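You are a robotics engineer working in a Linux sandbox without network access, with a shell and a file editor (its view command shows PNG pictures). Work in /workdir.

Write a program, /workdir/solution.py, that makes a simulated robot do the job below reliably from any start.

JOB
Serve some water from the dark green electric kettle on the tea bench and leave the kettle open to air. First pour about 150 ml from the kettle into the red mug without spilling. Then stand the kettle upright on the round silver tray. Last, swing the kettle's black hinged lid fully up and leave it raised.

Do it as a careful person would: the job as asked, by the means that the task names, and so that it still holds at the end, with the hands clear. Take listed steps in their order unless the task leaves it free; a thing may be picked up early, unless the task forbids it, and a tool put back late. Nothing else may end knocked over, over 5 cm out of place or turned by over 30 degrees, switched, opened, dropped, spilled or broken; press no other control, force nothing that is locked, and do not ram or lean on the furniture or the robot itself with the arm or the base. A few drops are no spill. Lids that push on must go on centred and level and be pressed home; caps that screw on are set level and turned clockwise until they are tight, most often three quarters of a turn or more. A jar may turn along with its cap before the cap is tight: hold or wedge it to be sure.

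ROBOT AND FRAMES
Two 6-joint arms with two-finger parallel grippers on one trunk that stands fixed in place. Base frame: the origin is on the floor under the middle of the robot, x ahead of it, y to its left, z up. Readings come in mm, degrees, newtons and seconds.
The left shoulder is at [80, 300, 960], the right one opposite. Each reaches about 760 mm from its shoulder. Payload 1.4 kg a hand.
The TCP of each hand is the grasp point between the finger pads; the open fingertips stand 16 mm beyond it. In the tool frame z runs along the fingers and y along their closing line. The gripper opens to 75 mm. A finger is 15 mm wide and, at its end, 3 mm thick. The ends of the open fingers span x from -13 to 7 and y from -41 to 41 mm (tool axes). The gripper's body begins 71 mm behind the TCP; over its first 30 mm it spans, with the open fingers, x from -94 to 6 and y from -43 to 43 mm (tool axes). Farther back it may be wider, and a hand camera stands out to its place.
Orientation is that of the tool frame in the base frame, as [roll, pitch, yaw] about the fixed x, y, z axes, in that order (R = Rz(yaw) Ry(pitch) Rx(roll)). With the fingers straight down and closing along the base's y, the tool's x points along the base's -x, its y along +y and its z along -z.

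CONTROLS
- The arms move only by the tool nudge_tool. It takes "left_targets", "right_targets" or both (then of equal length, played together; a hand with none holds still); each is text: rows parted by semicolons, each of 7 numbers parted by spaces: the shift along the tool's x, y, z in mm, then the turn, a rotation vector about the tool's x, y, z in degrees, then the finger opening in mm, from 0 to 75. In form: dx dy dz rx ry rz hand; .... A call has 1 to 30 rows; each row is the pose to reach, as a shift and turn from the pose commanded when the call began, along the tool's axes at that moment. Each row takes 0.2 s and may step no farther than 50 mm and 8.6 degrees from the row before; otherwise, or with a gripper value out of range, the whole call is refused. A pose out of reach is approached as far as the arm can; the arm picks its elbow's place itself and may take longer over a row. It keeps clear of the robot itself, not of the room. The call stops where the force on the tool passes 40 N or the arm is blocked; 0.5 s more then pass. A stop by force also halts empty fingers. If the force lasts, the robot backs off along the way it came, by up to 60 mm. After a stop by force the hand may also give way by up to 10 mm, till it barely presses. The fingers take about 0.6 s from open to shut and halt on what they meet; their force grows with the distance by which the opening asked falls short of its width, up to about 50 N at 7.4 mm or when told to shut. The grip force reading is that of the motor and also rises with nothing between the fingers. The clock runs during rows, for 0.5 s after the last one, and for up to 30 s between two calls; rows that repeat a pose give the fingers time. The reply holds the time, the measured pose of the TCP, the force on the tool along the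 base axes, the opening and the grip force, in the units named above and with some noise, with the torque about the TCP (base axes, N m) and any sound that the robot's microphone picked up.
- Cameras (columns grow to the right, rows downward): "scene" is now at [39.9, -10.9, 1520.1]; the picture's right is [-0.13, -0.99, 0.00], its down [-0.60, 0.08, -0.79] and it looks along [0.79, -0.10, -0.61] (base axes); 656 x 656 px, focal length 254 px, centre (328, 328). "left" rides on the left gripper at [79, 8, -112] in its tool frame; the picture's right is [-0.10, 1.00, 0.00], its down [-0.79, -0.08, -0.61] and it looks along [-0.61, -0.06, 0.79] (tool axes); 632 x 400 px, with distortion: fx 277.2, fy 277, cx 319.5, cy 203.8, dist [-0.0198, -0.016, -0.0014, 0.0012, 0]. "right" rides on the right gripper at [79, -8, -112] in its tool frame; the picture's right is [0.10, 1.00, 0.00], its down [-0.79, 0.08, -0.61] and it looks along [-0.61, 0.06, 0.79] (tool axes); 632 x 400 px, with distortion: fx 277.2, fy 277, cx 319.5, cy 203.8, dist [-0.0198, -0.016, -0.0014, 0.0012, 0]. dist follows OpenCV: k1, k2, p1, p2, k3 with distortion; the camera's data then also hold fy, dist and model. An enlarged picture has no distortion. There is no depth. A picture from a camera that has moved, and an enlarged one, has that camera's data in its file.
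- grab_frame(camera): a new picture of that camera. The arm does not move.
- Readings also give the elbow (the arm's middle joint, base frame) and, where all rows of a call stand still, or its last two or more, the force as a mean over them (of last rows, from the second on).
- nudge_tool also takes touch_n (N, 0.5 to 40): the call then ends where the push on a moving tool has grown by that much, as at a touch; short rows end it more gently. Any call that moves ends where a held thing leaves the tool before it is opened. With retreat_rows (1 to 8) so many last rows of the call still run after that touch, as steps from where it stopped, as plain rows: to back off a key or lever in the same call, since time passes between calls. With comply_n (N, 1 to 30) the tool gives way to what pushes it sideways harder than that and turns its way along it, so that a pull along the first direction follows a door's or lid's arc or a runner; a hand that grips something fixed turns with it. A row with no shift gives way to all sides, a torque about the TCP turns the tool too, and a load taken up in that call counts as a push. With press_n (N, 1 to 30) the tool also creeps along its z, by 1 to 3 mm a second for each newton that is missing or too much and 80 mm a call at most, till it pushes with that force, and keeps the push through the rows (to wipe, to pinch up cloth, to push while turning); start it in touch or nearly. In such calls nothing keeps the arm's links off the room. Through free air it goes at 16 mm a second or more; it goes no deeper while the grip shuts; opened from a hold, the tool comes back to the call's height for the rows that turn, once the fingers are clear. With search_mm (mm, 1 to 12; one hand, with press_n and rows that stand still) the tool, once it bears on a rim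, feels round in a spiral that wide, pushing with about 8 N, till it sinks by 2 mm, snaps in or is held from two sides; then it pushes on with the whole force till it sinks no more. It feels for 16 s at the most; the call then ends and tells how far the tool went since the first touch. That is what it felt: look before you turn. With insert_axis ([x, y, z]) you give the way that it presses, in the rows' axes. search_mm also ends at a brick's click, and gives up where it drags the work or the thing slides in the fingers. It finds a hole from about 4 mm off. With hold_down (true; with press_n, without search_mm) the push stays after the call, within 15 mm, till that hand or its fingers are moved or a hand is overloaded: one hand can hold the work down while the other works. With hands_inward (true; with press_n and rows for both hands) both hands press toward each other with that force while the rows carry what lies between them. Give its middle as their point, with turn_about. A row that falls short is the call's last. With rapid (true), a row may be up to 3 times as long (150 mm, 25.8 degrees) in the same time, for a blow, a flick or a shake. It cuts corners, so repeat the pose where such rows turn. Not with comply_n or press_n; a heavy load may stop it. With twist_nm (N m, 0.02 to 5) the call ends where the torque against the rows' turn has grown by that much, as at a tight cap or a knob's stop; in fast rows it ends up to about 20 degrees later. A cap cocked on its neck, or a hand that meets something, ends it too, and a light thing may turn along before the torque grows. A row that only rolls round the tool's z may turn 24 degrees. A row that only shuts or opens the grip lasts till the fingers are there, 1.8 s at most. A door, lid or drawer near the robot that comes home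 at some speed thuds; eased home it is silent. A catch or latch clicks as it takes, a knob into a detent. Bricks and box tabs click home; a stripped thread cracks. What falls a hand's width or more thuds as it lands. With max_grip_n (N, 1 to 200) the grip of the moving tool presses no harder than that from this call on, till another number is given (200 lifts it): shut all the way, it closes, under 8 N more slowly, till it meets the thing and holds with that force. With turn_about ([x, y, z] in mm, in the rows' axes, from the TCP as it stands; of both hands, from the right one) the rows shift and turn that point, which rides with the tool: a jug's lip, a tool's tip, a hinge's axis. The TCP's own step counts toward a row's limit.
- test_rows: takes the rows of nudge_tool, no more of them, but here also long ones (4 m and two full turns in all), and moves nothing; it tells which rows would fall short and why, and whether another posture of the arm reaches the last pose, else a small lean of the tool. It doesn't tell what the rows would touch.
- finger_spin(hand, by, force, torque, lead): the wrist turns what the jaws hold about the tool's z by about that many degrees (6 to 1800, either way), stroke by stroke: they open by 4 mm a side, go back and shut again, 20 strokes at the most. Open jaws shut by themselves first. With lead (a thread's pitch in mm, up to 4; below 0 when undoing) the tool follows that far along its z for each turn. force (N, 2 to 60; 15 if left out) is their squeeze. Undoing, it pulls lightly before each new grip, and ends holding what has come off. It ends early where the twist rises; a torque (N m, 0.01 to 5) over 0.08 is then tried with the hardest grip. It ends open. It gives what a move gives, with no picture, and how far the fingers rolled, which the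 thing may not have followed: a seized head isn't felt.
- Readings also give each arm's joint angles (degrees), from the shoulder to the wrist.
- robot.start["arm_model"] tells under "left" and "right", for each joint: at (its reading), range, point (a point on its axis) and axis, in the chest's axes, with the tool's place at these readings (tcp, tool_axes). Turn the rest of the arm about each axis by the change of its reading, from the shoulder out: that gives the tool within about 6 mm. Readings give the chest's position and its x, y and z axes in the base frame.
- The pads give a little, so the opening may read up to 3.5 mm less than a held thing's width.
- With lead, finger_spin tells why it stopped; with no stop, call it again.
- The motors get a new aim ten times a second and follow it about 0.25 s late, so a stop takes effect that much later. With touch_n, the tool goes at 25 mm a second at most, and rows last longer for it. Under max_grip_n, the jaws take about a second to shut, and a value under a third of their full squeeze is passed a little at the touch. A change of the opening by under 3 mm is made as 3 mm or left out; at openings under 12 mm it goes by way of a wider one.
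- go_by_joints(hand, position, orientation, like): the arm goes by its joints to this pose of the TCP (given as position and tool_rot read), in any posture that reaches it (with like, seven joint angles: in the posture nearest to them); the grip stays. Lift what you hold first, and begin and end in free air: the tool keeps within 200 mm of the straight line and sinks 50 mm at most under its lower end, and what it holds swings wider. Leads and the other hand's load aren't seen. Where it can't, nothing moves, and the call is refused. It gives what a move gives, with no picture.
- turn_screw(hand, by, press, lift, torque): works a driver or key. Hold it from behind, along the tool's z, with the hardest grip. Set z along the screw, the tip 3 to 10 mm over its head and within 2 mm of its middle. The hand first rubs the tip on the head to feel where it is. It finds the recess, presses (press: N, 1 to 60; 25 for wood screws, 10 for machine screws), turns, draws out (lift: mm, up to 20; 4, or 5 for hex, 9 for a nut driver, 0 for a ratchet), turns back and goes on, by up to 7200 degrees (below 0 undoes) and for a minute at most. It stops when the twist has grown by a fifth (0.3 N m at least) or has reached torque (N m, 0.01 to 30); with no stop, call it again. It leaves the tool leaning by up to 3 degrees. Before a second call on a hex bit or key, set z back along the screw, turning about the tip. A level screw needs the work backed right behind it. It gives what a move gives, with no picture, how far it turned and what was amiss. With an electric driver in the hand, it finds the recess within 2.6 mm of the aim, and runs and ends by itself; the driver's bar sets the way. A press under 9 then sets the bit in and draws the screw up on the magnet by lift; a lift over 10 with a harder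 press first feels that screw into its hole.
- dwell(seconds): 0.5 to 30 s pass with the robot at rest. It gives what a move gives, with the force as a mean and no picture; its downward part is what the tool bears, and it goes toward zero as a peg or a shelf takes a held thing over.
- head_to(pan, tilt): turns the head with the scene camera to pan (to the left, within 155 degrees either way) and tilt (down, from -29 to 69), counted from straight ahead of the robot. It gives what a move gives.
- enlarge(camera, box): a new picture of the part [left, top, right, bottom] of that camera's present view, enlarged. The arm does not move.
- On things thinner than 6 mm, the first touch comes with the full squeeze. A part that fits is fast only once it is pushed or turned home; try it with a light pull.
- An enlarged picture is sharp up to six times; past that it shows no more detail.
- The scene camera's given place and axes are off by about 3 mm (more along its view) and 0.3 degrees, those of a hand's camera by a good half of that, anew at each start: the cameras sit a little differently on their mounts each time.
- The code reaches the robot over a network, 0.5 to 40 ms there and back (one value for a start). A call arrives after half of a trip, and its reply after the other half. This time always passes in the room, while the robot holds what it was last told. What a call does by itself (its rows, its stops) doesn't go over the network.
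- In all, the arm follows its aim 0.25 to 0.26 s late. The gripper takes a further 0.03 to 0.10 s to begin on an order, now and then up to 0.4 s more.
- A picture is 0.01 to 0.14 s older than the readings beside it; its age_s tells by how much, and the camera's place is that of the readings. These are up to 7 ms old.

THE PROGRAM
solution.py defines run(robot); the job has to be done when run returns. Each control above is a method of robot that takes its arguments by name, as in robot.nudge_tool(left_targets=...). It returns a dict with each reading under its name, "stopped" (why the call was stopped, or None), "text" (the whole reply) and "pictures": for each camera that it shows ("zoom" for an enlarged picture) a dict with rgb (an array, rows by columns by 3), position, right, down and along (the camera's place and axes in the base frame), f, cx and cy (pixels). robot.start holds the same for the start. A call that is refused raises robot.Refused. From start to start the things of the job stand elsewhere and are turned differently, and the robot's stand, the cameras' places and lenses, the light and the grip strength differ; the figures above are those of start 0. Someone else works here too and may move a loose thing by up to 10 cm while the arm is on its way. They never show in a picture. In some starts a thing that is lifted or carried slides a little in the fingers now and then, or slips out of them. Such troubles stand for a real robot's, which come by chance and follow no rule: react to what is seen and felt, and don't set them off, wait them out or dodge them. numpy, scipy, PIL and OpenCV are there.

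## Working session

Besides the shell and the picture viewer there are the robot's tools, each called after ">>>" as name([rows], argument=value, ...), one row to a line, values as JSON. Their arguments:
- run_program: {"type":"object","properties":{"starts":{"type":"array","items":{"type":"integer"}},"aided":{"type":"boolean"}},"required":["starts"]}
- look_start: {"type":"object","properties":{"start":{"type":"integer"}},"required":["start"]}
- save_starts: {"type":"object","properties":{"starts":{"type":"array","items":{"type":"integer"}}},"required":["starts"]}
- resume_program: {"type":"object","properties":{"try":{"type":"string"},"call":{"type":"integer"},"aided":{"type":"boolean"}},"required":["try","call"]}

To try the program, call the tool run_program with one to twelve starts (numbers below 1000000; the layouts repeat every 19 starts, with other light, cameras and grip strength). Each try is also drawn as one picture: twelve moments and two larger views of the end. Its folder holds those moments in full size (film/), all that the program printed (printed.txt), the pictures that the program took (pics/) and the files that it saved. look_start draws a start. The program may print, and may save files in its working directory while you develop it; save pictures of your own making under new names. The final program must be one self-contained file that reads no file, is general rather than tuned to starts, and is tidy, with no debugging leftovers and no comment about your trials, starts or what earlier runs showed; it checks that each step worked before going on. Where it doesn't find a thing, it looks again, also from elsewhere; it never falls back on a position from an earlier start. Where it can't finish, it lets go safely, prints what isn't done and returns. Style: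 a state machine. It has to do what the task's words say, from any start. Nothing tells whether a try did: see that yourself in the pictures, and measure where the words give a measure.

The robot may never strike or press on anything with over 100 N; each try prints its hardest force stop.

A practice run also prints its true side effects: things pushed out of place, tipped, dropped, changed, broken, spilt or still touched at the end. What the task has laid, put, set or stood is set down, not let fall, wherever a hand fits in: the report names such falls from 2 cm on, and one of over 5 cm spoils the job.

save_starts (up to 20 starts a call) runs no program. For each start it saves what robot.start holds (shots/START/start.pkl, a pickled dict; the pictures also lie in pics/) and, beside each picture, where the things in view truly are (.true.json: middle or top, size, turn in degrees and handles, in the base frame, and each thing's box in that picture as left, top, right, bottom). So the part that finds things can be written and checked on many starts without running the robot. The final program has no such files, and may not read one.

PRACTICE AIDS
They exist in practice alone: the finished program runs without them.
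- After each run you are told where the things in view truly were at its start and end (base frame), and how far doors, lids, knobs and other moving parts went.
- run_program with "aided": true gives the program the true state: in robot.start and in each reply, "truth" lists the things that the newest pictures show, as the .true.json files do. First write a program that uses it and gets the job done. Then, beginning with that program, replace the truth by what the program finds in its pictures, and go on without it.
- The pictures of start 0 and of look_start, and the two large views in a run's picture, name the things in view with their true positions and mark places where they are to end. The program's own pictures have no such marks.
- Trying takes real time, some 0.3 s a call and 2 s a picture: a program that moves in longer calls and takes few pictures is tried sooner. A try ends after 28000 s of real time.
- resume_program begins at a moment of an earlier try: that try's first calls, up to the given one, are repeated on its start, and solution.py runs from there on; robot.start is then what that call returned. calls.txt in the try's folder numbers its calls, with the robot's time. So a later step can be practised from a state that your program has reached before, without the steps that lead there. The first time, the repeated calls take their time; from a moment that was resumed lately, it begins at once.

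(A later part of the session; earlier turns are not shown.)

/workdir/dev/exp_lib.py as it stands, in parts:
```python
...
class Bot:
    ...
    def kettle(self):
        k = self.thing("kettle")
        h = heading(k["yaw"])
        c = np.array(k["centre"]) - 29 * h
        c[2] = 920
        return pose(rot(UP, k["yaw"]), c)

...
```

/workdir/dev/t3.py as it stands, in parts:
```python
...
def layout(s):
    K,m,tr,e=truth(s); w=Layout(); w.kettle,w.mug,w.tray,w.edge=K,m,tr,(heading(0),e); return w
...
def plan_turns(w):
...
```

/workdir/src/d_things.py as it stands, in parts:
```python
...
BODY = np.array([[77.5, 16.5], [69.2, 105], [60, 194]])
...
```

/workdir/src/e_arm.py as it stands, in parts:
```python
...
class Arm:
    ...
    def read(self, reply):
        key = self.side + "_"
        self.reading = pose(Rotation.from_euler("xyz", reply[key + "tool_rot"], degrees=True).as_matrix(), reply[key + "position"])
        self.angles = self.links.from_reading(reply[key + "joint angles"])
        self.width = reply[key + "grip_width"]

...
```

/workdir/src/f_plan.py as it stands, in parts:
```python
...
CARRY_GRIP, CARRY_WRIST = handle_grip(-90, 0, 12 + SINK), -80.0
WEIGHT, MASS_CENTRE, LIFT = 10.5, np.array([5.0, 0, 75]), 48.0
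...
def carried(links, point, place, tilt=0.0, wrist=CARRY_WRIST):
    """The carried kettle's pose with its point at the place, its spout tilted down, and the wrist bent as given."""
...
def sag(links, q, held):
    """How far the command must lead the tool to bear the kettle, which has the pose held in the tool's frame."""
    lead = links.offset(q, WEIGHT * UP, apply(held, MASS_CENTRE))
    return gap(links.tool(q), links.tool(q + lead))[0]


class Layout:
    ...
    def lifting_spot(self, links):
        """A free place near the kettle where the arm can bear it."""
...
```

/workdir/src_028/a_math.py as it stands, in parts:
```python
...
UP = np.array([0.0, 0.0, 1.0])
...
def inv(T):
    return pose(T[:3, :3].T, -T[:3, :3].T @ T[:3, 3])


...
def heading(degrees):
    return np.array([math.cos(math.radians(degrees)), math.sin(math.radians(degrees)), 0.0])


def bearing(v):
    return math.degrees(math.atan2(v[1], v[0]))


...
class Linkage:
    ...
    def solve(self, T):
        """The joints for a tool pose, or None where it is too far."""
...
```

```bash
cd /workdir; cat src/d_things.py; cat src/y_dev.py; cat dev/g3.py; cat lg resume.sh build.sh
```

```text
# ---------------------------------------------------------------- the things

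BENCH = 920.0       # height of the bench top

# The kettle's frame stands on the middle of its foot, with x toward the handle.
BODY = np.array([[77.5, 16.5], [69.2, 105], [60, 194]])
HANDLE = np.array([[x, 0, z] for x, z in [(64, 178), (100, 178), (111, 175), (119.5, 166.5), (123, 155), (125.7, 70),
                                          (123, 59), (115, 51), (104, 48), (78, 48)]])
BAR = np.array([123.5, 0, 126])
SPOUT = np.array([-81.5, 0, 196])
LIP = [r * heading(a) + 197 * UP for r, a in [(60.5, 140), (63.3, 156), (73.5, 168), (80, 174), (81.5, 180),
                                              (80, 186), (73.5, 192), (63.3, 204), (60.5, 220)]]
GAUGE = np.array([r * heading(a) + z * UP for r, a, z in [(76, -113, 32.5), (65, -113, 144.5), (65, -93, 144.5),
                                                          (76, -93, 32.5), (76, -113, 32.5)]])
SWITCH = np.array([[100, -10, 28], [123, -10, 28], [123, 10, 28], [100, 10, 28]]) @ rot(UP, -59).T
LID = np.vstack([ring(56.8, 200.5, -135.5, 135.5), [56.8 * heading(-135.5) + 200.5 * UP]])
KNOB, KNOB_RADII = np.array([-14.0, 0, 223]), np.array([12.5, 12.5, 7])
HINGE, LID_OPEN = np.array([59.3, 0, 199]), 82.0
KETTLE_BALLS = np.array([[0, 0, 45, 86], [0, 0, 110, 76], [0, 0, 170, 68], [-14, 0, 218, 18], [-68, 0, 186, 20],
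                         [112, 0, 56, 24], [124, 0, 95, 22], [124, 0, 132, 22], [108, 0, 170, 24], [57, -96, 26, 20.0]])

MUG_RADIUS, MUG_BORE, MUG_HEIGHT, MUG_DEPTH = 39.4, 35.6, 97.5, 92.0
ML_PER_MM = 3.9
TRAY_RADIUS, TRAY_FLOOR, TRAY_HEIGHT = 115.5, 68.5, 19.0


def lid_pose(angle):
    return shift(*HINGE) @ pose(rot([0, 1, 0], angle), np.zeros(3)) @ shift(*-HINGE)


def in_body(points):
    z = points[..., 2]
    top = np.where(points[..., 0] > -42, 199, 192)
    return (np.hypot(points[..., 0], points[..., 1]) < np.interp(z, BODY[:, 1], BODY[:, 0]) - 1.5) & (z > 0) & (z < top)


def in_kettle(points, lid):
    x, y, z = np.moveaxis(points, -1, 0)
    across, up = x - 102 + 0.03 * (z - 113), np.abs(z - 113) - 43
    handle = np.hypot(np.hypot(np.maximum(across, 0), np.maximum(up, 0)) + np.minimum(np.maximum(across, up), 0) - 22, y) < 11
    local = apply(inv(lid_pose(lid)), points)
    cover = (np.hypot(local[..., 0], local[..., 1]) < 58) & (local[..., 0] > -42) & (np.abs(local[..., 2] - 199) < 4.5)
    return in_body(points) | (handle & (x > 60)) | cover | ((((local - KNOB) / KNOB_RADII) ** 2).sum(-1) < 1)


def green_parts(eye):
    return np.vstack([flanks(eye, BODY, GREEN), outline(eye, ring(*BODY[0]), GREEN, 1e4 * UP),
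                      outline(eye, ring(*BODY[2], -135, 135), GREEN, -1e4 * UP)])


def lid_parts(eye, lid):
    T = lid_pose(lid)
    eye = apply(inv(T), eye)
    rows = np.vstack([outline(eye, LID, EDGE, 200 * UP, 3), rounded(eye, KNOB, KNOB_RADII)])
    return np.column_stack([apply(T, rows[:, :3]), rows[:, 3:6] @ T[:3, :3].T, rows[:, 6]])


def body_model(eye):
    return unhidden(eye, green_parts(eye), in_body)


def lid_model(eye, lid):
    return unhidden(eye, lid_parts(eye, lid), lambda points: in_kettle(points, lid))


def kettle_model(eye, lid=0.0):
    rows = np.vstack([green_parts(eye), lid_parts(eye, lid), outline(eye, HANDLE, EDGE, radius=11),
                      outline(eye, GAUGE, EDGE, GAUGE[:4].mean(0)), outline(eye, SWITCH, EDGE, SWITCH.mean(0), 2),
                      outline(eye, LIP, EDGE, 197 * UP, step=3)])
    return unhidden(eye, rows, lambda points: in_kettle(points, lid))


def mug_model(eye):
    near, top = bearing(eye), MUG_HEIGHT * UP
    bore = outline(eye, ring(MUG_BORE, MUG_HEIGHT), RED, top, step=2.5) * [1, 1, 1, -1, -1, -1, 1]
    return np.vstack([bore, flanks(eye, [[38.2, 8], [38.8, MUG_HEIGHT]], RED),
                      outline(eye, ring(MUG_RADIUS, MUG_HEIGHT, near + 95, near + 265), RED, top, step=2.5),
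                      outline(eye, ring(38.2, 4, near - 80, near + 80), RED, top)])


def tray_model(eye):
    return np.vstack([outline(eye, ring(TRAY_RADIUS, TRAY_HEIGHT), EDGE, TRAY_HEIGHT * UP),
                      outline(eye, ring(TRAY_FLOOR, 4), EDGE, 4 * UP, step=8)])


def agreement(view, model, T):
    """How much of the model's visible outline lies on edges, from 0 to 1."""
    offsets = np.linspace(-4, 4, 17)
    rows, peaks = view.edges(model, T, offsets)
    return (peaks @ np.exp(-0.5 * (offsets / 1.5) ** 2)).sum() / max(len(rows), 30)


def patches(view, cue, height, least, most):
    """The places at this height of the picture's green or red patches that cover so many square mm and lie within reach."""
    count, _, stats, middles = cv2.connectedComponentsWithStats((view.cues[..., cue] > 0.6).astype(np.uint8))
    found = []
    for i in range(1, count):
        place = view.on_level(middles[i], height)
        depth = apply(inv(view.frame), place)[2]
        area = stats[i, cv2.CC_STAT_AREA] * (depth / view.f) ** 2
        if depth > 0 and least < area < most and 200 < place[0] < 850 and abs(place[1]) < 650:
            found.append((area, place))
    return [place for _, place in sorted(found, key=lambda item: -item[0])]


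def from_above(view, z):
    """The picture's log brightness as a map at the height z, 2 mm a cell, and the cells' places."""
    places = np.stack(np.meshgrid(np.arange(150.0, 900, 2), np.arange(-640.0, 640, 2), [z], indexing="ij"), -1)[:, :, 0]
    return view.sample(view.cues, places)[..., EDGE], places


def round_places(view):
    """The likeliest places of a bright disc of the tray's size."""
    light, places = from_above(view, BENCH + TRAY_HEIGHT)
    light = cv2.GaussianBlur(light, (0, 0), 1.2)
    pad = int(TRAY_RADIUS / 2) + 6
    light = np.pad(light, pad, mode="edge")
    score = np.zeros(places.shape[:2], np.float32)
    for direction in ring(1, 0)[::2, :2]:
        inner, outer = (np.roll(light, -np.rint(direction * r / 2).astype(int), (0, 1))[pad:-pad, pad:-pad]
                        for r in (TRAY_RADIUS - 5, TRAY_RADIUS + 6))
        score += np.clip(inner - outer, -0.3, 0.3)
    found = []
    for _ in range(3):
        i, j = np.unravel_index(score.argmax(), score.shape)
        found.append(places[i, j])
        score[max(i - 20, 0):i + 20, max(j - 20, 0):j + 20] = -np.inf
    return found


def front_edge(view, things):
    """The bench's front edge, the first long straight line in front of the things: its inward normal and its offset."""
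    best, sides = None, np.arange(-450.0, 450, 6)
    for angle in np.arange(-16, 16.1, 0.5):
        normal, along = heading(angle), heading(angle + 90)
        offsets = np.arange(min(p @ normal for p in things) - 30, 150, -2)
        if len(offsets) < 10:
            continue
        light = view.sample(view.cues, offsets[:, None, None] * normal + sides[:, None] * along + BENCH * UP)[..., EDGE]
        steps = np.abs(np.median(light[2:] - light[:-2], axis=1))
        if best is None or (steps ** 2).sum() > best[0]:
            best = (steps ** 2).sum(), normal, offsets[1 + np.argmax(steps > min(0.12, 0.5 * steps.max()))]
    return best and best[1:]


def wall_colours(view, mug):
    """Depths below the mug's rim, and at each the blueness of the inner wall where the view shows it."""
    eye = apply(inv(mug), view.frame[:3, 3])
    depths = np.arange(4.0, MUG_DEPTH - 1)
    wall = ring(MUG_BORE, MUG_HEIGHT, bearing(eye) + 120, bearing(eye) + 240) - depths[:, None, None] * UP
    mouth = wall + (eye - wall) * ((MUG_HEIGHT - wall[..., 2:]) / (eye[2] - wall[..., 2:]))
    wall = apply(mug, wall)
    seen = (np.hypot(mouth[..., 0], mouth[..., 1]) < MUG_BORE - 1.8) & view.shows(wall.reshape(-1, 3)).reshape(wall.shape[:2])
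    logs = view.sample(view.logs, wall)
    rows = np.flatnonzero(seen.sum(1) >= 6)
    return depths[rows], np.array([np.median((logs[i, :, 2] - logs[i, :, 0])[seen[i]]) for i in rows])


def water_in(view, mug):
    """The least and the most water, in ml, that the view into the mug allows."""
    depths, blue = wall_colours(view, mug)
    if len(depths) < 20:
        return 0.0, math.inf
    steps = np.array([blue[i + 1:i + 4].mean() - blue[max(0, i - 4):i - 1].mean() for i in range(12, len(blue) - 2)])
    if steps.max() < 0.05:
        return 0.0, (MUG_DEPTH - depths[-4]) * ML_PER_MM
    i = 12 + steps.argmax()
    rises = np.maximum(np.diff(blue[i - 3:i + 3]), 0)
    water = (MUG_DEPTH - (depths[i - 3:i + 2] + 0.5) @ rises / rises.sum()) * ML_PER_MM
    return water, water


def best_fit(view, model, guesses, unsure, reaches=(25.0, 8.0, 3.0)):
    """The best of the fits from these guesses, or None where too little of its outline is found."""
    fits = []
    for guess in guesses:
        fits.append(fit([view], model, guess, unsure, reaches))
        if fits[-1][1] > 0.8 * max(fits[-1][2], 120):
            break
    T, found, total = max(fits, key=lambda result: result[1] - 0.35 * result[2])
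    return T if found > 0.5 * max(total, 80) else None


def around(T, distance):
    """The pose, and the same shifted to six sides."""
    return [T] + [shift(*distance * (heading(a) + 0.5 * (-1) ** (a // 60) * UP)) @ T for a in range(0, 360, 60)]


def kettle_near(view, place, lids):
    """The pose of a standing kettle near the place."""
    body = best_fit(view, body_model, around(shift(*place[:2], BENCH), 30), spread([25, 25, 6], [0.3, 0.3, 0.01]))
    if body is None:
        return None
    options = [(partial(kettle_model, lid=lid), standing(body[:3, 3], yaw)) for lid in lids for yaw in range(0, 360, 5)]
    options.sort(key=lambda option: -agreement(view, *option))
    return best_fit(view, options[0][0], [T for _, T in options[:3]], spread([5, 5, 6], [1, 1, 4]), (8.0, 3.0))


def lid_angle(view, kettle):
    return max(range(0, int(LID_OPEN) + 7, 2), key=lambda lid: agreement(view, partial(lid_model, lid=lid), kettle))

import pickle, inspect, time, traceback
np.set_printoptions(precision=1, suppress=True, linewidth=220)
MODEL = {"kettle c": (29, 0, 98), "kettle h": (122.6, 0, 113), "kettle lid c": (1, 0.5, 199), "kettle lid h": (-15, 0, 222),
         "kettle lid p": (59.3, 0, 199), "ax": (59.3, 100, 199), "kettle switch c": (53, -96.7, 22), "kettle switch h": (56, -101, 26), "kettle switch p": (34.2, -63, 22)}
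D = {"n": 0, "calls": 0, "clock": 0, "fits": 0}

def thing(name):
    t = [x for x in D.get("truth") or [] if x["name"] == name and "centre" in x]
    return t[0] if t else None

def true_kettle():
    p = {}
    for x in D.get("truth") or []:
        if x["name"].startswith("kettle") and "centre" in x:
            p[x["name"] + " c"] = x["centre"]
            p[x["name"] + " h"] = x["handles"][0]
            if "pivot" in x:
                p[x["name"] + " p"] = x["pivot"]
            if x["name"] == "kettle lid":
                p["ax"] = np.array(x["pivot"]) + 100 * np.array(x["axis"])
                if abs(x["now"]) > 1:
                    del p["kettle lid c"], p["kettle lid h"]
    if len(p) < 4:
        return None
    A = np.array([MODEL[k] for k in p], float)
    B = np.array([p[k] for k in p], float)
    R = Rotation.align_vectors(B - B.mean(0), A - A.mean(0))[0].as_matrix()
    return pose(R, B.mean(0) - R @ A.mean(0))

def true_mug():
    m = thing("mug")
    return None if m is None else np.array(m["centre"]) - 19.5 * heading(m["yaw"]) - 49 * UP

def say(*a):
    print("%4d %5.1f" % (D["calls"], D["clock"]), *a, file=LOG, flush=True)

def kdesc():
    K = true_kettle()
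    if K is None: return ""
    lid = thing("kettle lid")
    return "trueK %s yaw %.0f lean %.1f lid %s" % (K[:3, 3], bearing(K[:, 0]), lean(K), lid and lid["now"])

class Spy:
    def __init__(self, robot):
        self.r, self.start, self.Refused = robot, robot.start, robot.Refused
        D["truth"] = robot.start.get("truth")
    def __getattr__(self, name):
        def call(**k):
            D["calls"] += 1
            r = getattr(self.r, name)(**k)
            D["clock"] = r.get("clock", D["clock"])
            if r.get("truth"):
                names = {x["name"] for x in r["truth"]}
                D["truth"] = r["truth"] + [x for x in D["truth"] if x["name"] not in names and not x["name"].startswith("kettle")]
            if r.get("heard"): say("heard", r["heard"])
            if r.get("stopped"): say("STOPPED", r["stopped"])
            D["reply"] = r
            return r
        return call

_View_init = View.__init__
def _vi(self, picture, balls):
    _View_init(self, picture, balls); self.rgb, self.call = picture["rgb"], D["calls"]; self.png = cv2.imencode(".png", np.asarray(picture["rgb"]))[1]
View.__init__ = _vi

def overlay(view, model, T):
    im = getattr(view, "im", None)
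    if im is None: im = view.im = (255 * (np.asarray(view.rgb) / 255.) ** 0.75).astype(np.uint8)[:, :, ::-1].copy()
    off = np.linspace(-3, 3, 25)
    rows, peaks = view.edges(model, T, off)
    if len(rows):
        for (u, v), o in zip(view.project(apply(T, rows[:, :3])), (peaks @ np.exp(-0.5 * (off / 0.6) ** 2)) > 0.15):
            cv2.circle(im, (int(round(u * 4)), int(round(v * 4))), 4, (0, 255, 255) if o else (255, 0, 255), -1, cv2.LINE_AA, 2)
    cv2.imwrite("fit_%03d.jpg" % view.call, im)

_fit = fit
def fit(*a, **k):
    r = _fit(*a, **k); D.setdefault("last", []).append(r); return r

_best_fit = best_fit
def best_fit(view, model, guesses, *a, **k):
    D["last"] = []
    T = _best_fit(view, model, guesses, *a, **k)
    B, found, total = max(D["last"], key=lambda r: r[1] - 0.35 * r[2])
    name = getattr(model, "__name__", "kettle_model")[:-6]
    extra = ""
    if name == "kettle" and true_kettle() is not None:
        E = inv(true_kettle()) @ B
        extra = "vs true %s %s" % (apply(B, BAR) - apply(true_kettle(), BAR), rotvec(E[:3, :3]))
    if name == "mug" and true_mug() is not None:
        extra = "vs true %s" % (B[:3, 3] - true_mug())
    say("  fit", inspect.stack()[1].function, name, "%d/%d n%d" % (found, total, len(D["last"])), "FAIL" if T is None else "", B[:3, 3], "moved %.0f/%.1f" % gap(guesses[0], B), extra)
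    if name != "body": overlay(view, model, B)
    D.setdefault("dump", []).append(dict(call=view.call, who=inspect.stack()[1].function, name=name, lid=getattr(model, "keywords", {}).get("lid", 0), guesses=guesses, a=a, T=B, found=found, total=total,
        K=true_kettle(), mug=true_mug(), tray=thing("serving tray") and thing("serving tray")["centre"], frame=view.frame.copy(), f=view.f, centre=view.centre, balls=view.balls, png=view.png))
    return T
_water_in = water_in
def water_in(view, mug):
    r = _water_in(view, mug); j = D["job"]
    K, m = true_kettle(), true_mug()
    say("  WATER tilt %.1f" % j.tipping, np.array(r), "" if K is None or m is None else "lean %.1f spout %s" % (lean(K), rot(UP, -bearing(-K[:, 0] + K[:, 2])) @ (apply(K, SPOUT) - m)),
        "err", j.right.pose[:3, 3] - j.right.target[:3, 3])
    return r

def traced_call(cls, name, after=None):
    f = getattr(cls, name)
    def g(self, *a, **k):
        if after is None: say("==", name, kdesc()); checkpoint(self, name)
        r = f(self, *a, **k)
        if after: after(self, *a)
        return r
    g.__name__ = name
    setattr(cls, name, g)

def armdesc(arm):
    return "%s pos %s err %s dq %s lag %.0f w %.1f load %s" % (arm.side, arm.pose[:3, 3], arm.pose[:3, 3] - arm.target[:3, 3], arm.joints - arm.goal, gap(arm.reading, arm.command)[0], arm.width, arm.load[:3])

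for name in "prepare survey turn take carry aim pour place open_lid unlatch swing recover give_up".split():
    if hasattr(Job, name): traced_call(Job, name)
traced_call(Arm, "follow", lambda arm, *a: say("    mv", armdesc(arm), kdesc() if arm in D["job"].engaged else ""))
traced_call(Arm, "fingers", lambda arm, o: say("  fingers", o, armdesc(arm), kdesc()))
traced_call(Arm, "correct", lambda arm, *e: say("  correct", arm.side, "bias", arm.bias))

def flat(o):
    if isinstance(o, View): return ("View", {k: getattr(o, k) for k in ("frame", "f", "centre", "size", "balls")})
    return o

def checkpoint(job, name):
    own = lambda o, *skip: {k: flat(v) for k, v in vars(o).items() if k not in ("robot", "links", "arms", "prepare") + skip}
    D["ckpt"].append(pickle.dumps(dict(state=name, call=D["calls"], truth=D.get("truth"), job=own(job, "left", "right", "head", "layout", "engaged"), engaged={a.side: d for a, d in job.engaged.items()},
        left=own(job.left), right=own(job.right), head=own(job.head), layout=own(job.layout))))

def restored(robot):
    import base64
    c = pickle.loads(base64.b64decode(RESUME))
    def make(cls, d, **more):
        o = cls.__new__(cls)
        for k, v in d.items(): setattr(o, k, make(View, v[1]) if isinstance(v, tuple) and isinstance(v[0], str) and v[0] == "View" else v)
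        vars(o).update(more); return o
    arms = tuple(make(Arm, c[s], robot=robot, links=Linkage(s)) for s in ("left", "right"))
    job = make(Job, c["job"], robot=robot, arms=arms, left=arms[0], right=arms[1], head=make(Head, c["head"], robot=robot, arms=arms), layout=make(Layout, c["layout"]),
               engaged={a: dict(c["engaged"])[a.side] for a in arms if a.side in c["engaged"]})
    D["calls"] = c["call"]; D["truth"] = D["truth"] or c["truth"]
    job.prepare = getattr(job, globals().get("RESUME_STATE") or c["state"])
    return job

def run(robot):
    global LOG
    LOG = open("log.txt", "w")
    D.update(calls=0, clock=0, dump=[], ckpt=[])
    job = D["job"] = restored(Spy(robot)) if "RESUME" in globals() else Job(Spy(robot))
    try:
        job.run()
    except SystemExit:
        pass
    except Exception:
        traceback.print_exc(file=LOG); print("CRASH", traceback.format_exc()[-300:])
    say("end", kdesc())
    pickle.dump(D.get("dump"), open("dump.pkl", "wb"))
    pickle.dump(D["ckpt"], open("ckpt.pkl", "wb"))

def unlatch(self):
    checkpoint(self, "unlatch")
    left, right, layout = self.left, self.right, self.layout
    K = layout.kettle; x, y = K[:3, 0], K[:3, 1]
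    knob = inv(K) @ left.pose
    left.centre, right.centre = apply(inv(knob), KNOB), np.array([0, 0, -34.0])
    def st(): 
        D_ = inv(K) @ left.pose
        return "%s | knob moved %s roll %.0f w %.1f lag %.0f Rw %.1f" % (kdesc()[6:], apply(D_, left.centre) - KNOB, rotvec((D_ @ inv(knob))[:3, :3])[1], left.width, gap(left.reading, left.command)[0], right.width)
    print(st(), D["reply"]["left_finger_force"])
    def loads(F):
        down, across = max(0, F - 4), F / 4
        couple = max(0, 0.014 * F + 0.35 + 0.1235 * down - 0.117 * across - 0.2)
        return np.r_[F * UP - across * x, 0.5 * y], np.r_[-down * UP + across * x, -couple * y]
    now = 0
    for F in (8, 10, 12, 14, 16, 18, 20):
        forces = np.r_[np.linspace(now, F, 10)[1:], [F] * 6, np.linspace(F, 3, 8)[1:], 3]
        nudge(self.robot, {arm: [arm.aim(arm.goal, loads(f)[i]) for f in forces] for i, arm in enumerate(self.arms)})
        now = 3
        print(F, st(), D["reply"].get("heard"))
        if thing("kettle lid")["now"] > 3: break
    raise SystemExit
Job.unlatch = unlatch
#!/bin/bash
# lg RUN [pattern] : short log
grep -v "  mv \|fit mug_in\|fit pour\|kettle_near body\|correct" /workdir/runs/$1/log.txt | grep -E "${2:-.}" | sed -E 's/ +/ /g; s/\[ /[/g; s/dq \[[^]]*\]//; s/load \[[^]]*\]//' | cut -c1-${3:-170}
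#!/bin/bash
# resume.sh RUN STATE[:n] [extra files]
cd /workdir; run=$1; st=$2; shift 2
./build.sh src/y_dev.py "$@"
python3 - $run $st <<'P'
import sys,pickle,base64
name,_,n=sys.argv[2].partition(':')
c=[c for c in pickle.load(open('runs/%s/ckpt.pkl'%sys.argv[1],'rb')) if pickle.loads(c)['state']==name][int(n or 0)]
open('solution.py','a').write('\nRESUME = "%s"\n'%base64.b64encode(c).decode())
print('resume',sys.argv[1],'call',pickle.loads(c)['call'])
P
#!/bin/bash
cd /workdir; cat src/a_math.py src/c_vision.py src/d_things.py src/e_arm.py src/f_plan.py src/g_job.py > solution.py
for f in "$@"; do cat $f >> solution.py; done; python3 -m py_compile solution.py
```

```bash
cd /workdir; ls runs | tail -20; ls runs/034_*; cat runs/034_*/printed.txt | cut -c1-200 | tail -30; ./lg $(ls runs | grep ^029_ | head -1) . 200 | head -90
```

```text
025_start24
025_start26
025_start28
025_start31
025_start32
025_start33
026_start26
027_start1
028_start1
028_start16
028_start2
029_start0
029_start16
029_start2
029_start6
030_start0
031_start16
032_start0
033_start2
034_start2
calls.txt
ckpt.pkl
dump.pkl
film
film.png
fit_130.jpg
fit_132.jpg
fit_145.jpg
fit_150.jpg
log.txt
pics
printed.txt
solution.py
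[ 570.2 -102.6  924.4] yaw -131 lean 0.3 lid 0.0 | knob moved [0. 0. 0.] roll 0 w 22.7 lag 0 Rw 19.8 54.0
8 [ 570.6 -102.7  924.7] yaw -131 lean 0.7 lid 0.0 | knob moved [-3.1  0.2  3.3] roll 1 w 22.7 lag 38 Rw 19.8 None
10 [ 571.  -102.7  925.4] yaw -131 lean 1.1 lid 0.0 | knob moved [-1.6  0.8  2.6] roll 2 w 22.7 lag 38 Rw 19.8 None
12 [ 570.9 -102.5  925.3] yaw -131 lean 1.2 lid 0.0 | knob moved [-1.9  0.4  3.5] roll 2 w 22.7 lag 39 Rw 19.8 None
14 [ 570.9 -103.   925.3] yaw -131 lean 1.1 lid 0.0 | knob moved [-1.8  0.7  3.1] roll 2 w 22.7 lag 38 Rw 19.8 None
16 [ 571.  -103.2  925.4] yaw -131 lean 1.0 lid 0.1 | knob moved [-1.9  0.5  3.1] roll 2 w 22.7 lag 39 Rw 19.8 None
18 [ 571.  -103.2  925.4] yaw -131 lean 1.0 lid 0.1 | knob moved [-1.1  0.8  2.9] roll 2 w 22.7 lag 39 Rw 19.8 None
20 [ 570.6 -103.2  924. ] yaw -131 lean 0.1 lid 35.1 | knob moved [19.4 -0.5 45.6] roll 2 w 20.5 lag 29 Rw 19.8 None
 0 0.0 == prepare trueK [593.1 153.8 920. ] yaw -174 lean 0.1 lid -0.0
 2 7.5 == survey trueK [593.1 153.8 920. ] yaw -174 lean 0.1 lid -0.0
 5 8.6 fit kettle_near kettle 411/480 n1 [598.7 148.9 915.5] moved 7/0.6 vs true [5.8 -4.3 -4.3] [0.3 -0.1 -0. ]
 6 8.6 fit find_mug mug 191/205 n1 [596.1 -360.6 926.3] moved 10/0.4 vs true [-0. 0.2 6.3]
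 7 8.6 fit find_tray tray 225/235 n1 [536.3 -158.5 919.6] moved 6/0.5 
 7 8.6 == turn trueK [593.1 153.8 920. ] yaw -174 lean 0.1 lid -0.0
 11 15.6 fit grasp kettle 233/273 n1 [606.4 154.5 937.3] moved 20/5.8 vs true [4.7 1.5 8.5] [-2.6 4. -3.2]
 14 18.2 fit grasp kettle 219/251 n1 [599. 144.4 919.7] moved 5/1.2 vs true [3.5 -9.8 -2.7] [-0.2 1.1 -0.1]
 18 23.2 fingers 0.0 left pos [473.1 130. 1040.1] err [-5. -1. -3.]  lag 7 w 22.9  trueK [592.3 150.7 921.4] yaw -173 lean 1.1 lid -0.0
 22 35.2 fingers 30.9 left pos [516.6 -36. 1035.3] err [0.9 5.4 -1.3]  lag 17 w 30.9  trueK [521. 100.5 920. ] yaw -89 lean 0.1 lid -0.0
 23 36.8 fingers 54.0 left pos [517.2 -36.9 1036.3] err [1.4 4.5 -0.3]  lag 16 w 53.8  trueK [521. 100.5 920. ] yaw -89 lean 0.1 lid -0.0
 26 45.2 == survey trueK [521.2 100.2 919.9] yaw -88 lean 0.2 lid -0.0
 29 46.2 fit kettle_near kettle 425/520 n1 [524.7 98.1 919.5] moved 12/1.4 vs true [4.4 -2.1 -0.5] [-0.6 0. -0.2]
 30 46.2 fit find_mug mug 191/205 n1 [596.1 -360.6 926.3] moved 10/0.4 vs true [-0. 0.2 6.3]
 31 46.2 fit find_tray tray 201/207 n1 [535.4 -157.9 920.6] moved 5/0.3 
 31 46.2 == take trueK [521.2 100.2 919.9] yaw -88 lean 0.2 lid -0.0
 36 53.9 fit grasp kettle 182/221 n3 [518. 102.9 924.9] moved 10/1.8 vs true [2.3 2.3 4.6] [-1.7 0.1 0.8]
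 41 58.1 fit grasp kettle 149/177 n1 [520.7 96.2 916.8] moved 5/2.4 vs true [0.1 -4. -3. ] [-1.9 -0.1 -1.8]
 44 62.3 fingers 0.0 right pos [541.7 -27.4 1044.6] err [0. -2.3 -0.9]  lag 7 w 21.6  trueK [522.2 100.9 921.3] yaw -90 lean 1.1 lid -0.0
 51 72.9 fit check_load kettle 81/240 n7 FAIL [550.3 45.6 962. ] moved 45/10.1 vs true [8.3 -21.9 -14.7] [30. 13.4 35.6]
 51 72.9 == recover trueK [522.7 42.6 949.7] yaw -158 lean 23.4 lid -0.0
 51 72.9 end trueK [522.7 42.6 949.7] yaw -158 lean 23.4 lid -0.0
```

```bash
cd /workdir; cat dev/t3.py; cat dev/t12.py; for r in 029_start2 029_start6 029_start16; do echo $r; grep -E "== (place|open_lid|survey|carry|aim|pour)|find_tray" runs/$r/log.txt | cut -c1-140; done
```

```text
__name__='x'
exec(open('/workdir/dev/t1.py').read())
class Rb: start=pickle.load(open('shots/0/start.pkl','rb'))
arms=[Arm(Rb,'left'),Arm(Rb,'right')]; RL=arms[1].links
def layout(s):
    K,m,tr,e=truth(s); w=Layout(); w.kettle,w.mug,w.tray,w.edge=K,m,tr,(heading(0),e); return w
def desc(G): return '(%d,%d)'%(round(wrap(bearing(G[:,2])-180)),round(-math.degrees(math.asin(G[2,2]))))
def plan_turns(w):
    o=''
    for i in range(4):
        if w.can_take(RL,w.kettle): break
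        arm,G,path=w.turning(arms); w.kettle=path[-1]
        o+=' %s%s->%s %d'%(arm.side[0],desc(G),w.kettle[:2,3].round(),bearing(w.kettle[:,0]))
    else: o+=' FAIL'
    spot=w.lifting_spot(RL); K=carried(RL,np.zeros(3),spot); path=w.slide_to(K)
    return o+' | take wr %d spot %s sag %d ease %d'%(RL.solve(w.kettle@CARRY_GRIP)[4],spot[:2].round(),sag(RL,RL.solve(K@CARRY_GRIP),inv(CARRY_GRIP)),w.ease(RL,[T@CARRY_GRIP for T in path]))
if len(sys.argv)>1 and sys.argv[1]=='a':
  for s in range(19):
    w=layout(s); t=time.time(); o=plan_turns(w)+' %.1fs || '%(time.time()-t)
    for wr in (-84,-76):
        K=carried(RL,np.zeros(3),w.tray+4*UP,wrist=wr); q=RL.solve(K@CARRY_GRIP); sc,h,k=w.opening(arms,K)
        o+=' [%d m%d s%d: %d %s %d]'%(wr,RL.margin(q),sag(RL,q,inv(CARRY_GRIP)),sc,desc(h),-math.degrees(math.asin(k[2,2])))
    print(s,o)
__name__='x'
exec(open('/workdir/dev/t3.py').read())
H=inv(CARRY_GRIP)
def sg(T):
    q=RL.solve(T); return -1 if q is None else round(sag(RL,q,H))
for s in range(19):
    w=layout(s); o=plan_turns(w)
    T=carried(RL,np.zeros(3),w.tray+LIFT*UP)@CARRY_GRIP
    K=w.landing(arms,w.tray+4*UP,T,H)
    print(s,o,'|| tray',sg(T),'land',round(bearing(K[:,0])),'wr',round(RL.solve(K@CARRY_GRIP)[4]),sg(K@CARRY_GRIP))
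029_start2
   2   7.5 == survey trueK [567.2 255.7 919.9] yaw -88 lean 0.1 lid -0.0
   7   8.5   fit find_tray tray 228/235 n1  [ 568.8 -102.3  923.5] moved 4/0.4 
  24  35.3 == carry trueK [541.8 122.9 969.2] yaw -118 lean 1.4 lid -0.0
  29  45.6 == aim trueK [ 400.2 -416.3 1096.3] yaw -158 lean 49.4 lid -0.0
  36  54.4 == pour trueK [ 400.5 -416.6 1096.2] yaw -158 lean 49.4 lid None
 105 160.4 == place trueK [ 420.2 -403.3 1035.3] yaw -156 lean 49.2 lid -0.0
 107 160.4   fit find_tray tray 228/235 n1  [ 568.5 -102.2  923.9] moved 4/0.4 
 121 189.1 == survey trueK [ 564.5 -103.4  923.9] yaw -130 lean 0.2 lid -0.0
 126 190.1   fit find_tray tray 96/97 n1  [ 569.6 -101.7  921.8] moved 2/0.4 
 126 190.1 == open_lid trueK [ 564.5 -103.4  923.9] yaw -130 lean 0.2 lid -0.0
029_start6
   2   7.6 == survey trueK [500.1 227.8 920. ] yaw -90 lean 0.0 lid -0.0
   7   8.6   fit find_tray tray 231/235 n1  [498.8  -6.3 922.8] moved 3/0.3 
  24  33.8 == carry trueK [394.3 201.6 965.3] yaw -101 lean 1.4 lid -0.0
  30  45.6 == aim trueK [ 291.7 -382.4 1090.3] yaw -142 lean 48.8 lid -0.0
  39  55.1 == pour trueK [ 291.5 -382.5 1089.8] yaw -142 lean 49.0 lid -0.0
 108 162.3 == place trueK [ 304.3 -385.4 1035.3] yaw -143 lean 49.0 lid -0.0
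 110 162.3   fit find_tray tray 231/235 n1  [498.7  -6.2 923. ] moved 4/0.2 
 126 192.0 == survey trueK [493.6 -10.6 924. ] yaw -110 lean 0.1 lid -0.0
 131 193.0   fit find_tray tray 103/103 n1  [498.8  -6.1 922.5] moved 3/0.3 
 131 193.0 == open_lid trueK [493.6 -10.6 924. ] yaw -110 lean 0.1 lid -0.0
029_start16
   2   7.6 == survey trueK [550.3 177.8 920. ] yaw -90 lean 0.0 lid -0.0
   7   8.7   fit find_tray tray 232/235 n1  [544.5 -60.1 922.9] moved 3/0.4 
  23  33.9 == carry trueK [445.4 151.2 973.1] yaw -110 lean 2.4 lid -0.0
  28  45.0 == aim trueK [ 305.9 -415.3 1100. ] yaw -156 lean 48.2 lid -0.0
  37  55.7 == pour trueK [ 305.8 -415.8 1100.1] yaw -157 lean 48.2 lid -0.0
 112 174.8 == place trueK [ 313.8 -401.  1043.7] yaw -159 lean 48.2 lid -0.0
 114 174.8   fit find_tray tray 232/235 n1  [544.1 -59.9 923.6] moved 4/0.3 
 129 205.3 == survey trueK [542.6 -61.1 924.1] yaw -125 lean 0.1 lid -0.0
 134 206.3   fit find_tray tray 97/98 n1  [544.7 -59.7 922.4] moved 4/0.4 
 134 206.3 == open_lid trueK [542.6 -61.1 924.1] yaw -125 lean 0.1 lid -0.0
```

```bash
cd /workdir; cat dev/t1.py | head -30; cat > dev/t13.py <<'E'
__name__='x'
exec(open('/workdir/dev/t3.py').read())
H=inv(CARRY_GRIP)
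def sg(T):
    q=RL.solve(T); return -1 if q is None else round(sag(RL,q,H))
for s in range(19):
    w=layout(s); 
    print(s, 'K',w.kettle[:2,3].round(),round(bearing(w.kettle[:,0])),'mug',w.mug[:2].round(),'tray',w.tray[:2].round(),'edge',round(w.edge[1]),end=' ')
    o=plan_turns(w); spot=w.lifting_spot(RL)
    print('spot',spot[:2].round(),[sg(carried(RL,BODY[0,0]*heading(180),spot+LIFT*UP+BODY[0,0]*heading(70),t)@CARRY_GRIP) for t in (0,15,30,45)],'tray',[sg(carried(RL,MASS_CENTRE,w.tray+(LIFT+85)*UP,t)@CARRY_GRIP) for t in (0,15,30,45)])
E
python3 dev/t13.py
```

```text
exec(open('/workdir/dev/vlib.py').read())
def truth(s):
    t={x['name']:{**x,'centre':x.get('centre',x.get('top'))} for x in json.load(open(f'shots/{s}/pics/000_scene.true.json'))['things']}
    k=t['kettle']; c=np.array(k['centre'])-29*heading(k['yaw']); c[2]=920
    m=t['mug']; mc=np.array(m['centre'])-19.5*heading(m['yaw']); mc[2]=920
    tr=np.array(t['serving tray']['centre']); tr[2]=920
    return standing(c,k['yaw']),mc,tr,t['spoons drawer']['handles'][0][0]
if __name__=='__main__':
  for s in range(19):
    K,m,tr,e=truth(s); c=loadpic(f'shots/{s}/pics/000_scene'); v=View(c,NONE); t=time.time()
    k=patches(v,GREEN,BENCH+85,3000,60000); mm=patches(v,RED,BENCH+45,1500,14000); r=round_places(v); n,o=front_edge(v,[K[:3,3],m,tr])
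    print(s,[(p-K[:3,3])[:2].round() for p in k],'|',[(p-m)[:2].round() for p in mm],'|',(r[0]-tr)[:2],'| edge',bearing(n).__round__(1),round(o-e),'%.1fs'%(time.time()-t))
  ims=[]
  for s in (19,24,32,33):
    d=pickle.load(open(f'runs/025_start{s}/data.pkl','rb'))
    print([x['axis'] for x in d['truth'] if 'spoons' in x['name']])
    for name,model,T in (('mug',mug_model,d['M']),('tray',tray_model,standing([*d['tray'][:2],920],0))):
        c=d['pics'][name]; v=View(c,NONE); T2,a,n=fit([v],model,shift(8,8)@T,spread([15,15,3],[.5,.5,.1])); print(name,T2[:3,3]-T[:3,3],a,n,agreement(v,model,T2))
        if s in(19,33): ims.append(overlay(c,v,[(model,T2)],2))
  sheet(ims,2,800)
0 K [593. 154.] -174 mug [ 596. -361.] tray [ 531. -153.] edge 450 spot [533.  84.] [82, 78, -1, -1] tray [69, 61, 54, 50]
1 K [550. 178.] -90 mug [ 536. -327.] tray [550. -60.] edge 350 spot [440. 158.] [81, 77, -1, -1] tray [75, 67, 61, 57]
2 K [567. 256.] -88 mug [ 625. -318.] tray [ 572. -102.] edge 450 spot [537. 126.] [87, 82, -1, -1] tray [76, 68, 61, 57]
3 K [624. 216.] -179 mug [ 657. -201.] tray [611.  -8.] edge 450 spot [534. 216.] [97, -1, -1, -1] tray [86, 78, 71, -1]
4 K [503. 154.] 91 mug [ 565. -284.] tray [550. -60.] edge 350 spot [437. 139.] [79, 74, 71, -1] tray [75, 67, 61, 57]
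5 K [485. 235.] -163 mug [ 520. -336.] tray [494. -93.] edge 350 spot [435. 135.] [78, 74, 70, -1] tray [68, 60, 53, 48]
6 K [500. 228.] -90 mug [ 491. -257.] tray [500. -10.] edge 300 spot [390. 208.] [83, 78, -1, -1] tray [73, 65, 58, 54]
7 K [554. 275.] -178 mug [ 580. -288.] tray [650. -60.] edge 450 spot [536. 148.] [89, 84, -1, -1] tray [88, 80, 73, -1]
8 K [466. 253.] 166 mug [ 484. -290.] tray [ 488. -102.] edge 350 spot [441. 128.] [78, 73, 70, -1] tray [67, 59, 52, 47]
9 K [444. 221.] 92 mug [ 504. -245.] tray [438. -21.] edge 350 spot [441. 218.] [88, 83, -1, -1] tray [67, 58, 52, 47]
10 K [531. 142.] -174 mug [ 545. -344.] tray [ 600. -110.] edge 400 spot [491. 102.] [80, 75, 71, -1] tray [79, 71, 64, 60]
11 K [550. 128.] -90 mug [ 516. -388.] tray [ 550. -110.] edge 350 spot [460. 108.] [77, 73, 70, -1] tray [73, 65, 58, 54]
12 K [597. 184.] 176 mug [ 616. -411.] tray [ 610. -148.] edge 450 spot [537.  74.] [82, 77, -1, -1] tray [78, 71, 64, 60]
13 K [550. 178.] -90 mug [ 516. -333.] tray [ 426. -117.] edge 350 spot [440. 118.] [77, 72, 69, -1] tray [61, 53, 45, 40]
14 K [435. 216.] -95 mug [ 417. -314.] tray [422. -88.] edge 300 spot [385. 166.] [78, 73, 70, -1] tray [62, 54, 46, 41]
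15 K [482. 154.] -178 mug [ 497. -283.] tray [550. -60.] edge 350 spot [442. 144.] [80, 75, 71, -1] tray [75, 67, 61, 57]
16 K [550. 178.] -90 mug [ 523. -314.] tray [550. -60.] edge 350 spot [440. 158.] [81, 77, -1, -1] tray [75, 67, 61, 57]
17 K [435. 220.] 169 mug [ 478. -279.] tray [500. -60.] edge 300 spot [391. 164.] [78, 73, 70, -1] tray [70, 62, 55, 51]
18 K [567. 232.] 164 mug [ 556. -320.] tray [597. -14.] edge 450 spot [535. 217.] [97, -1, -1, -1] tray [84, 76, 69, -1]
```

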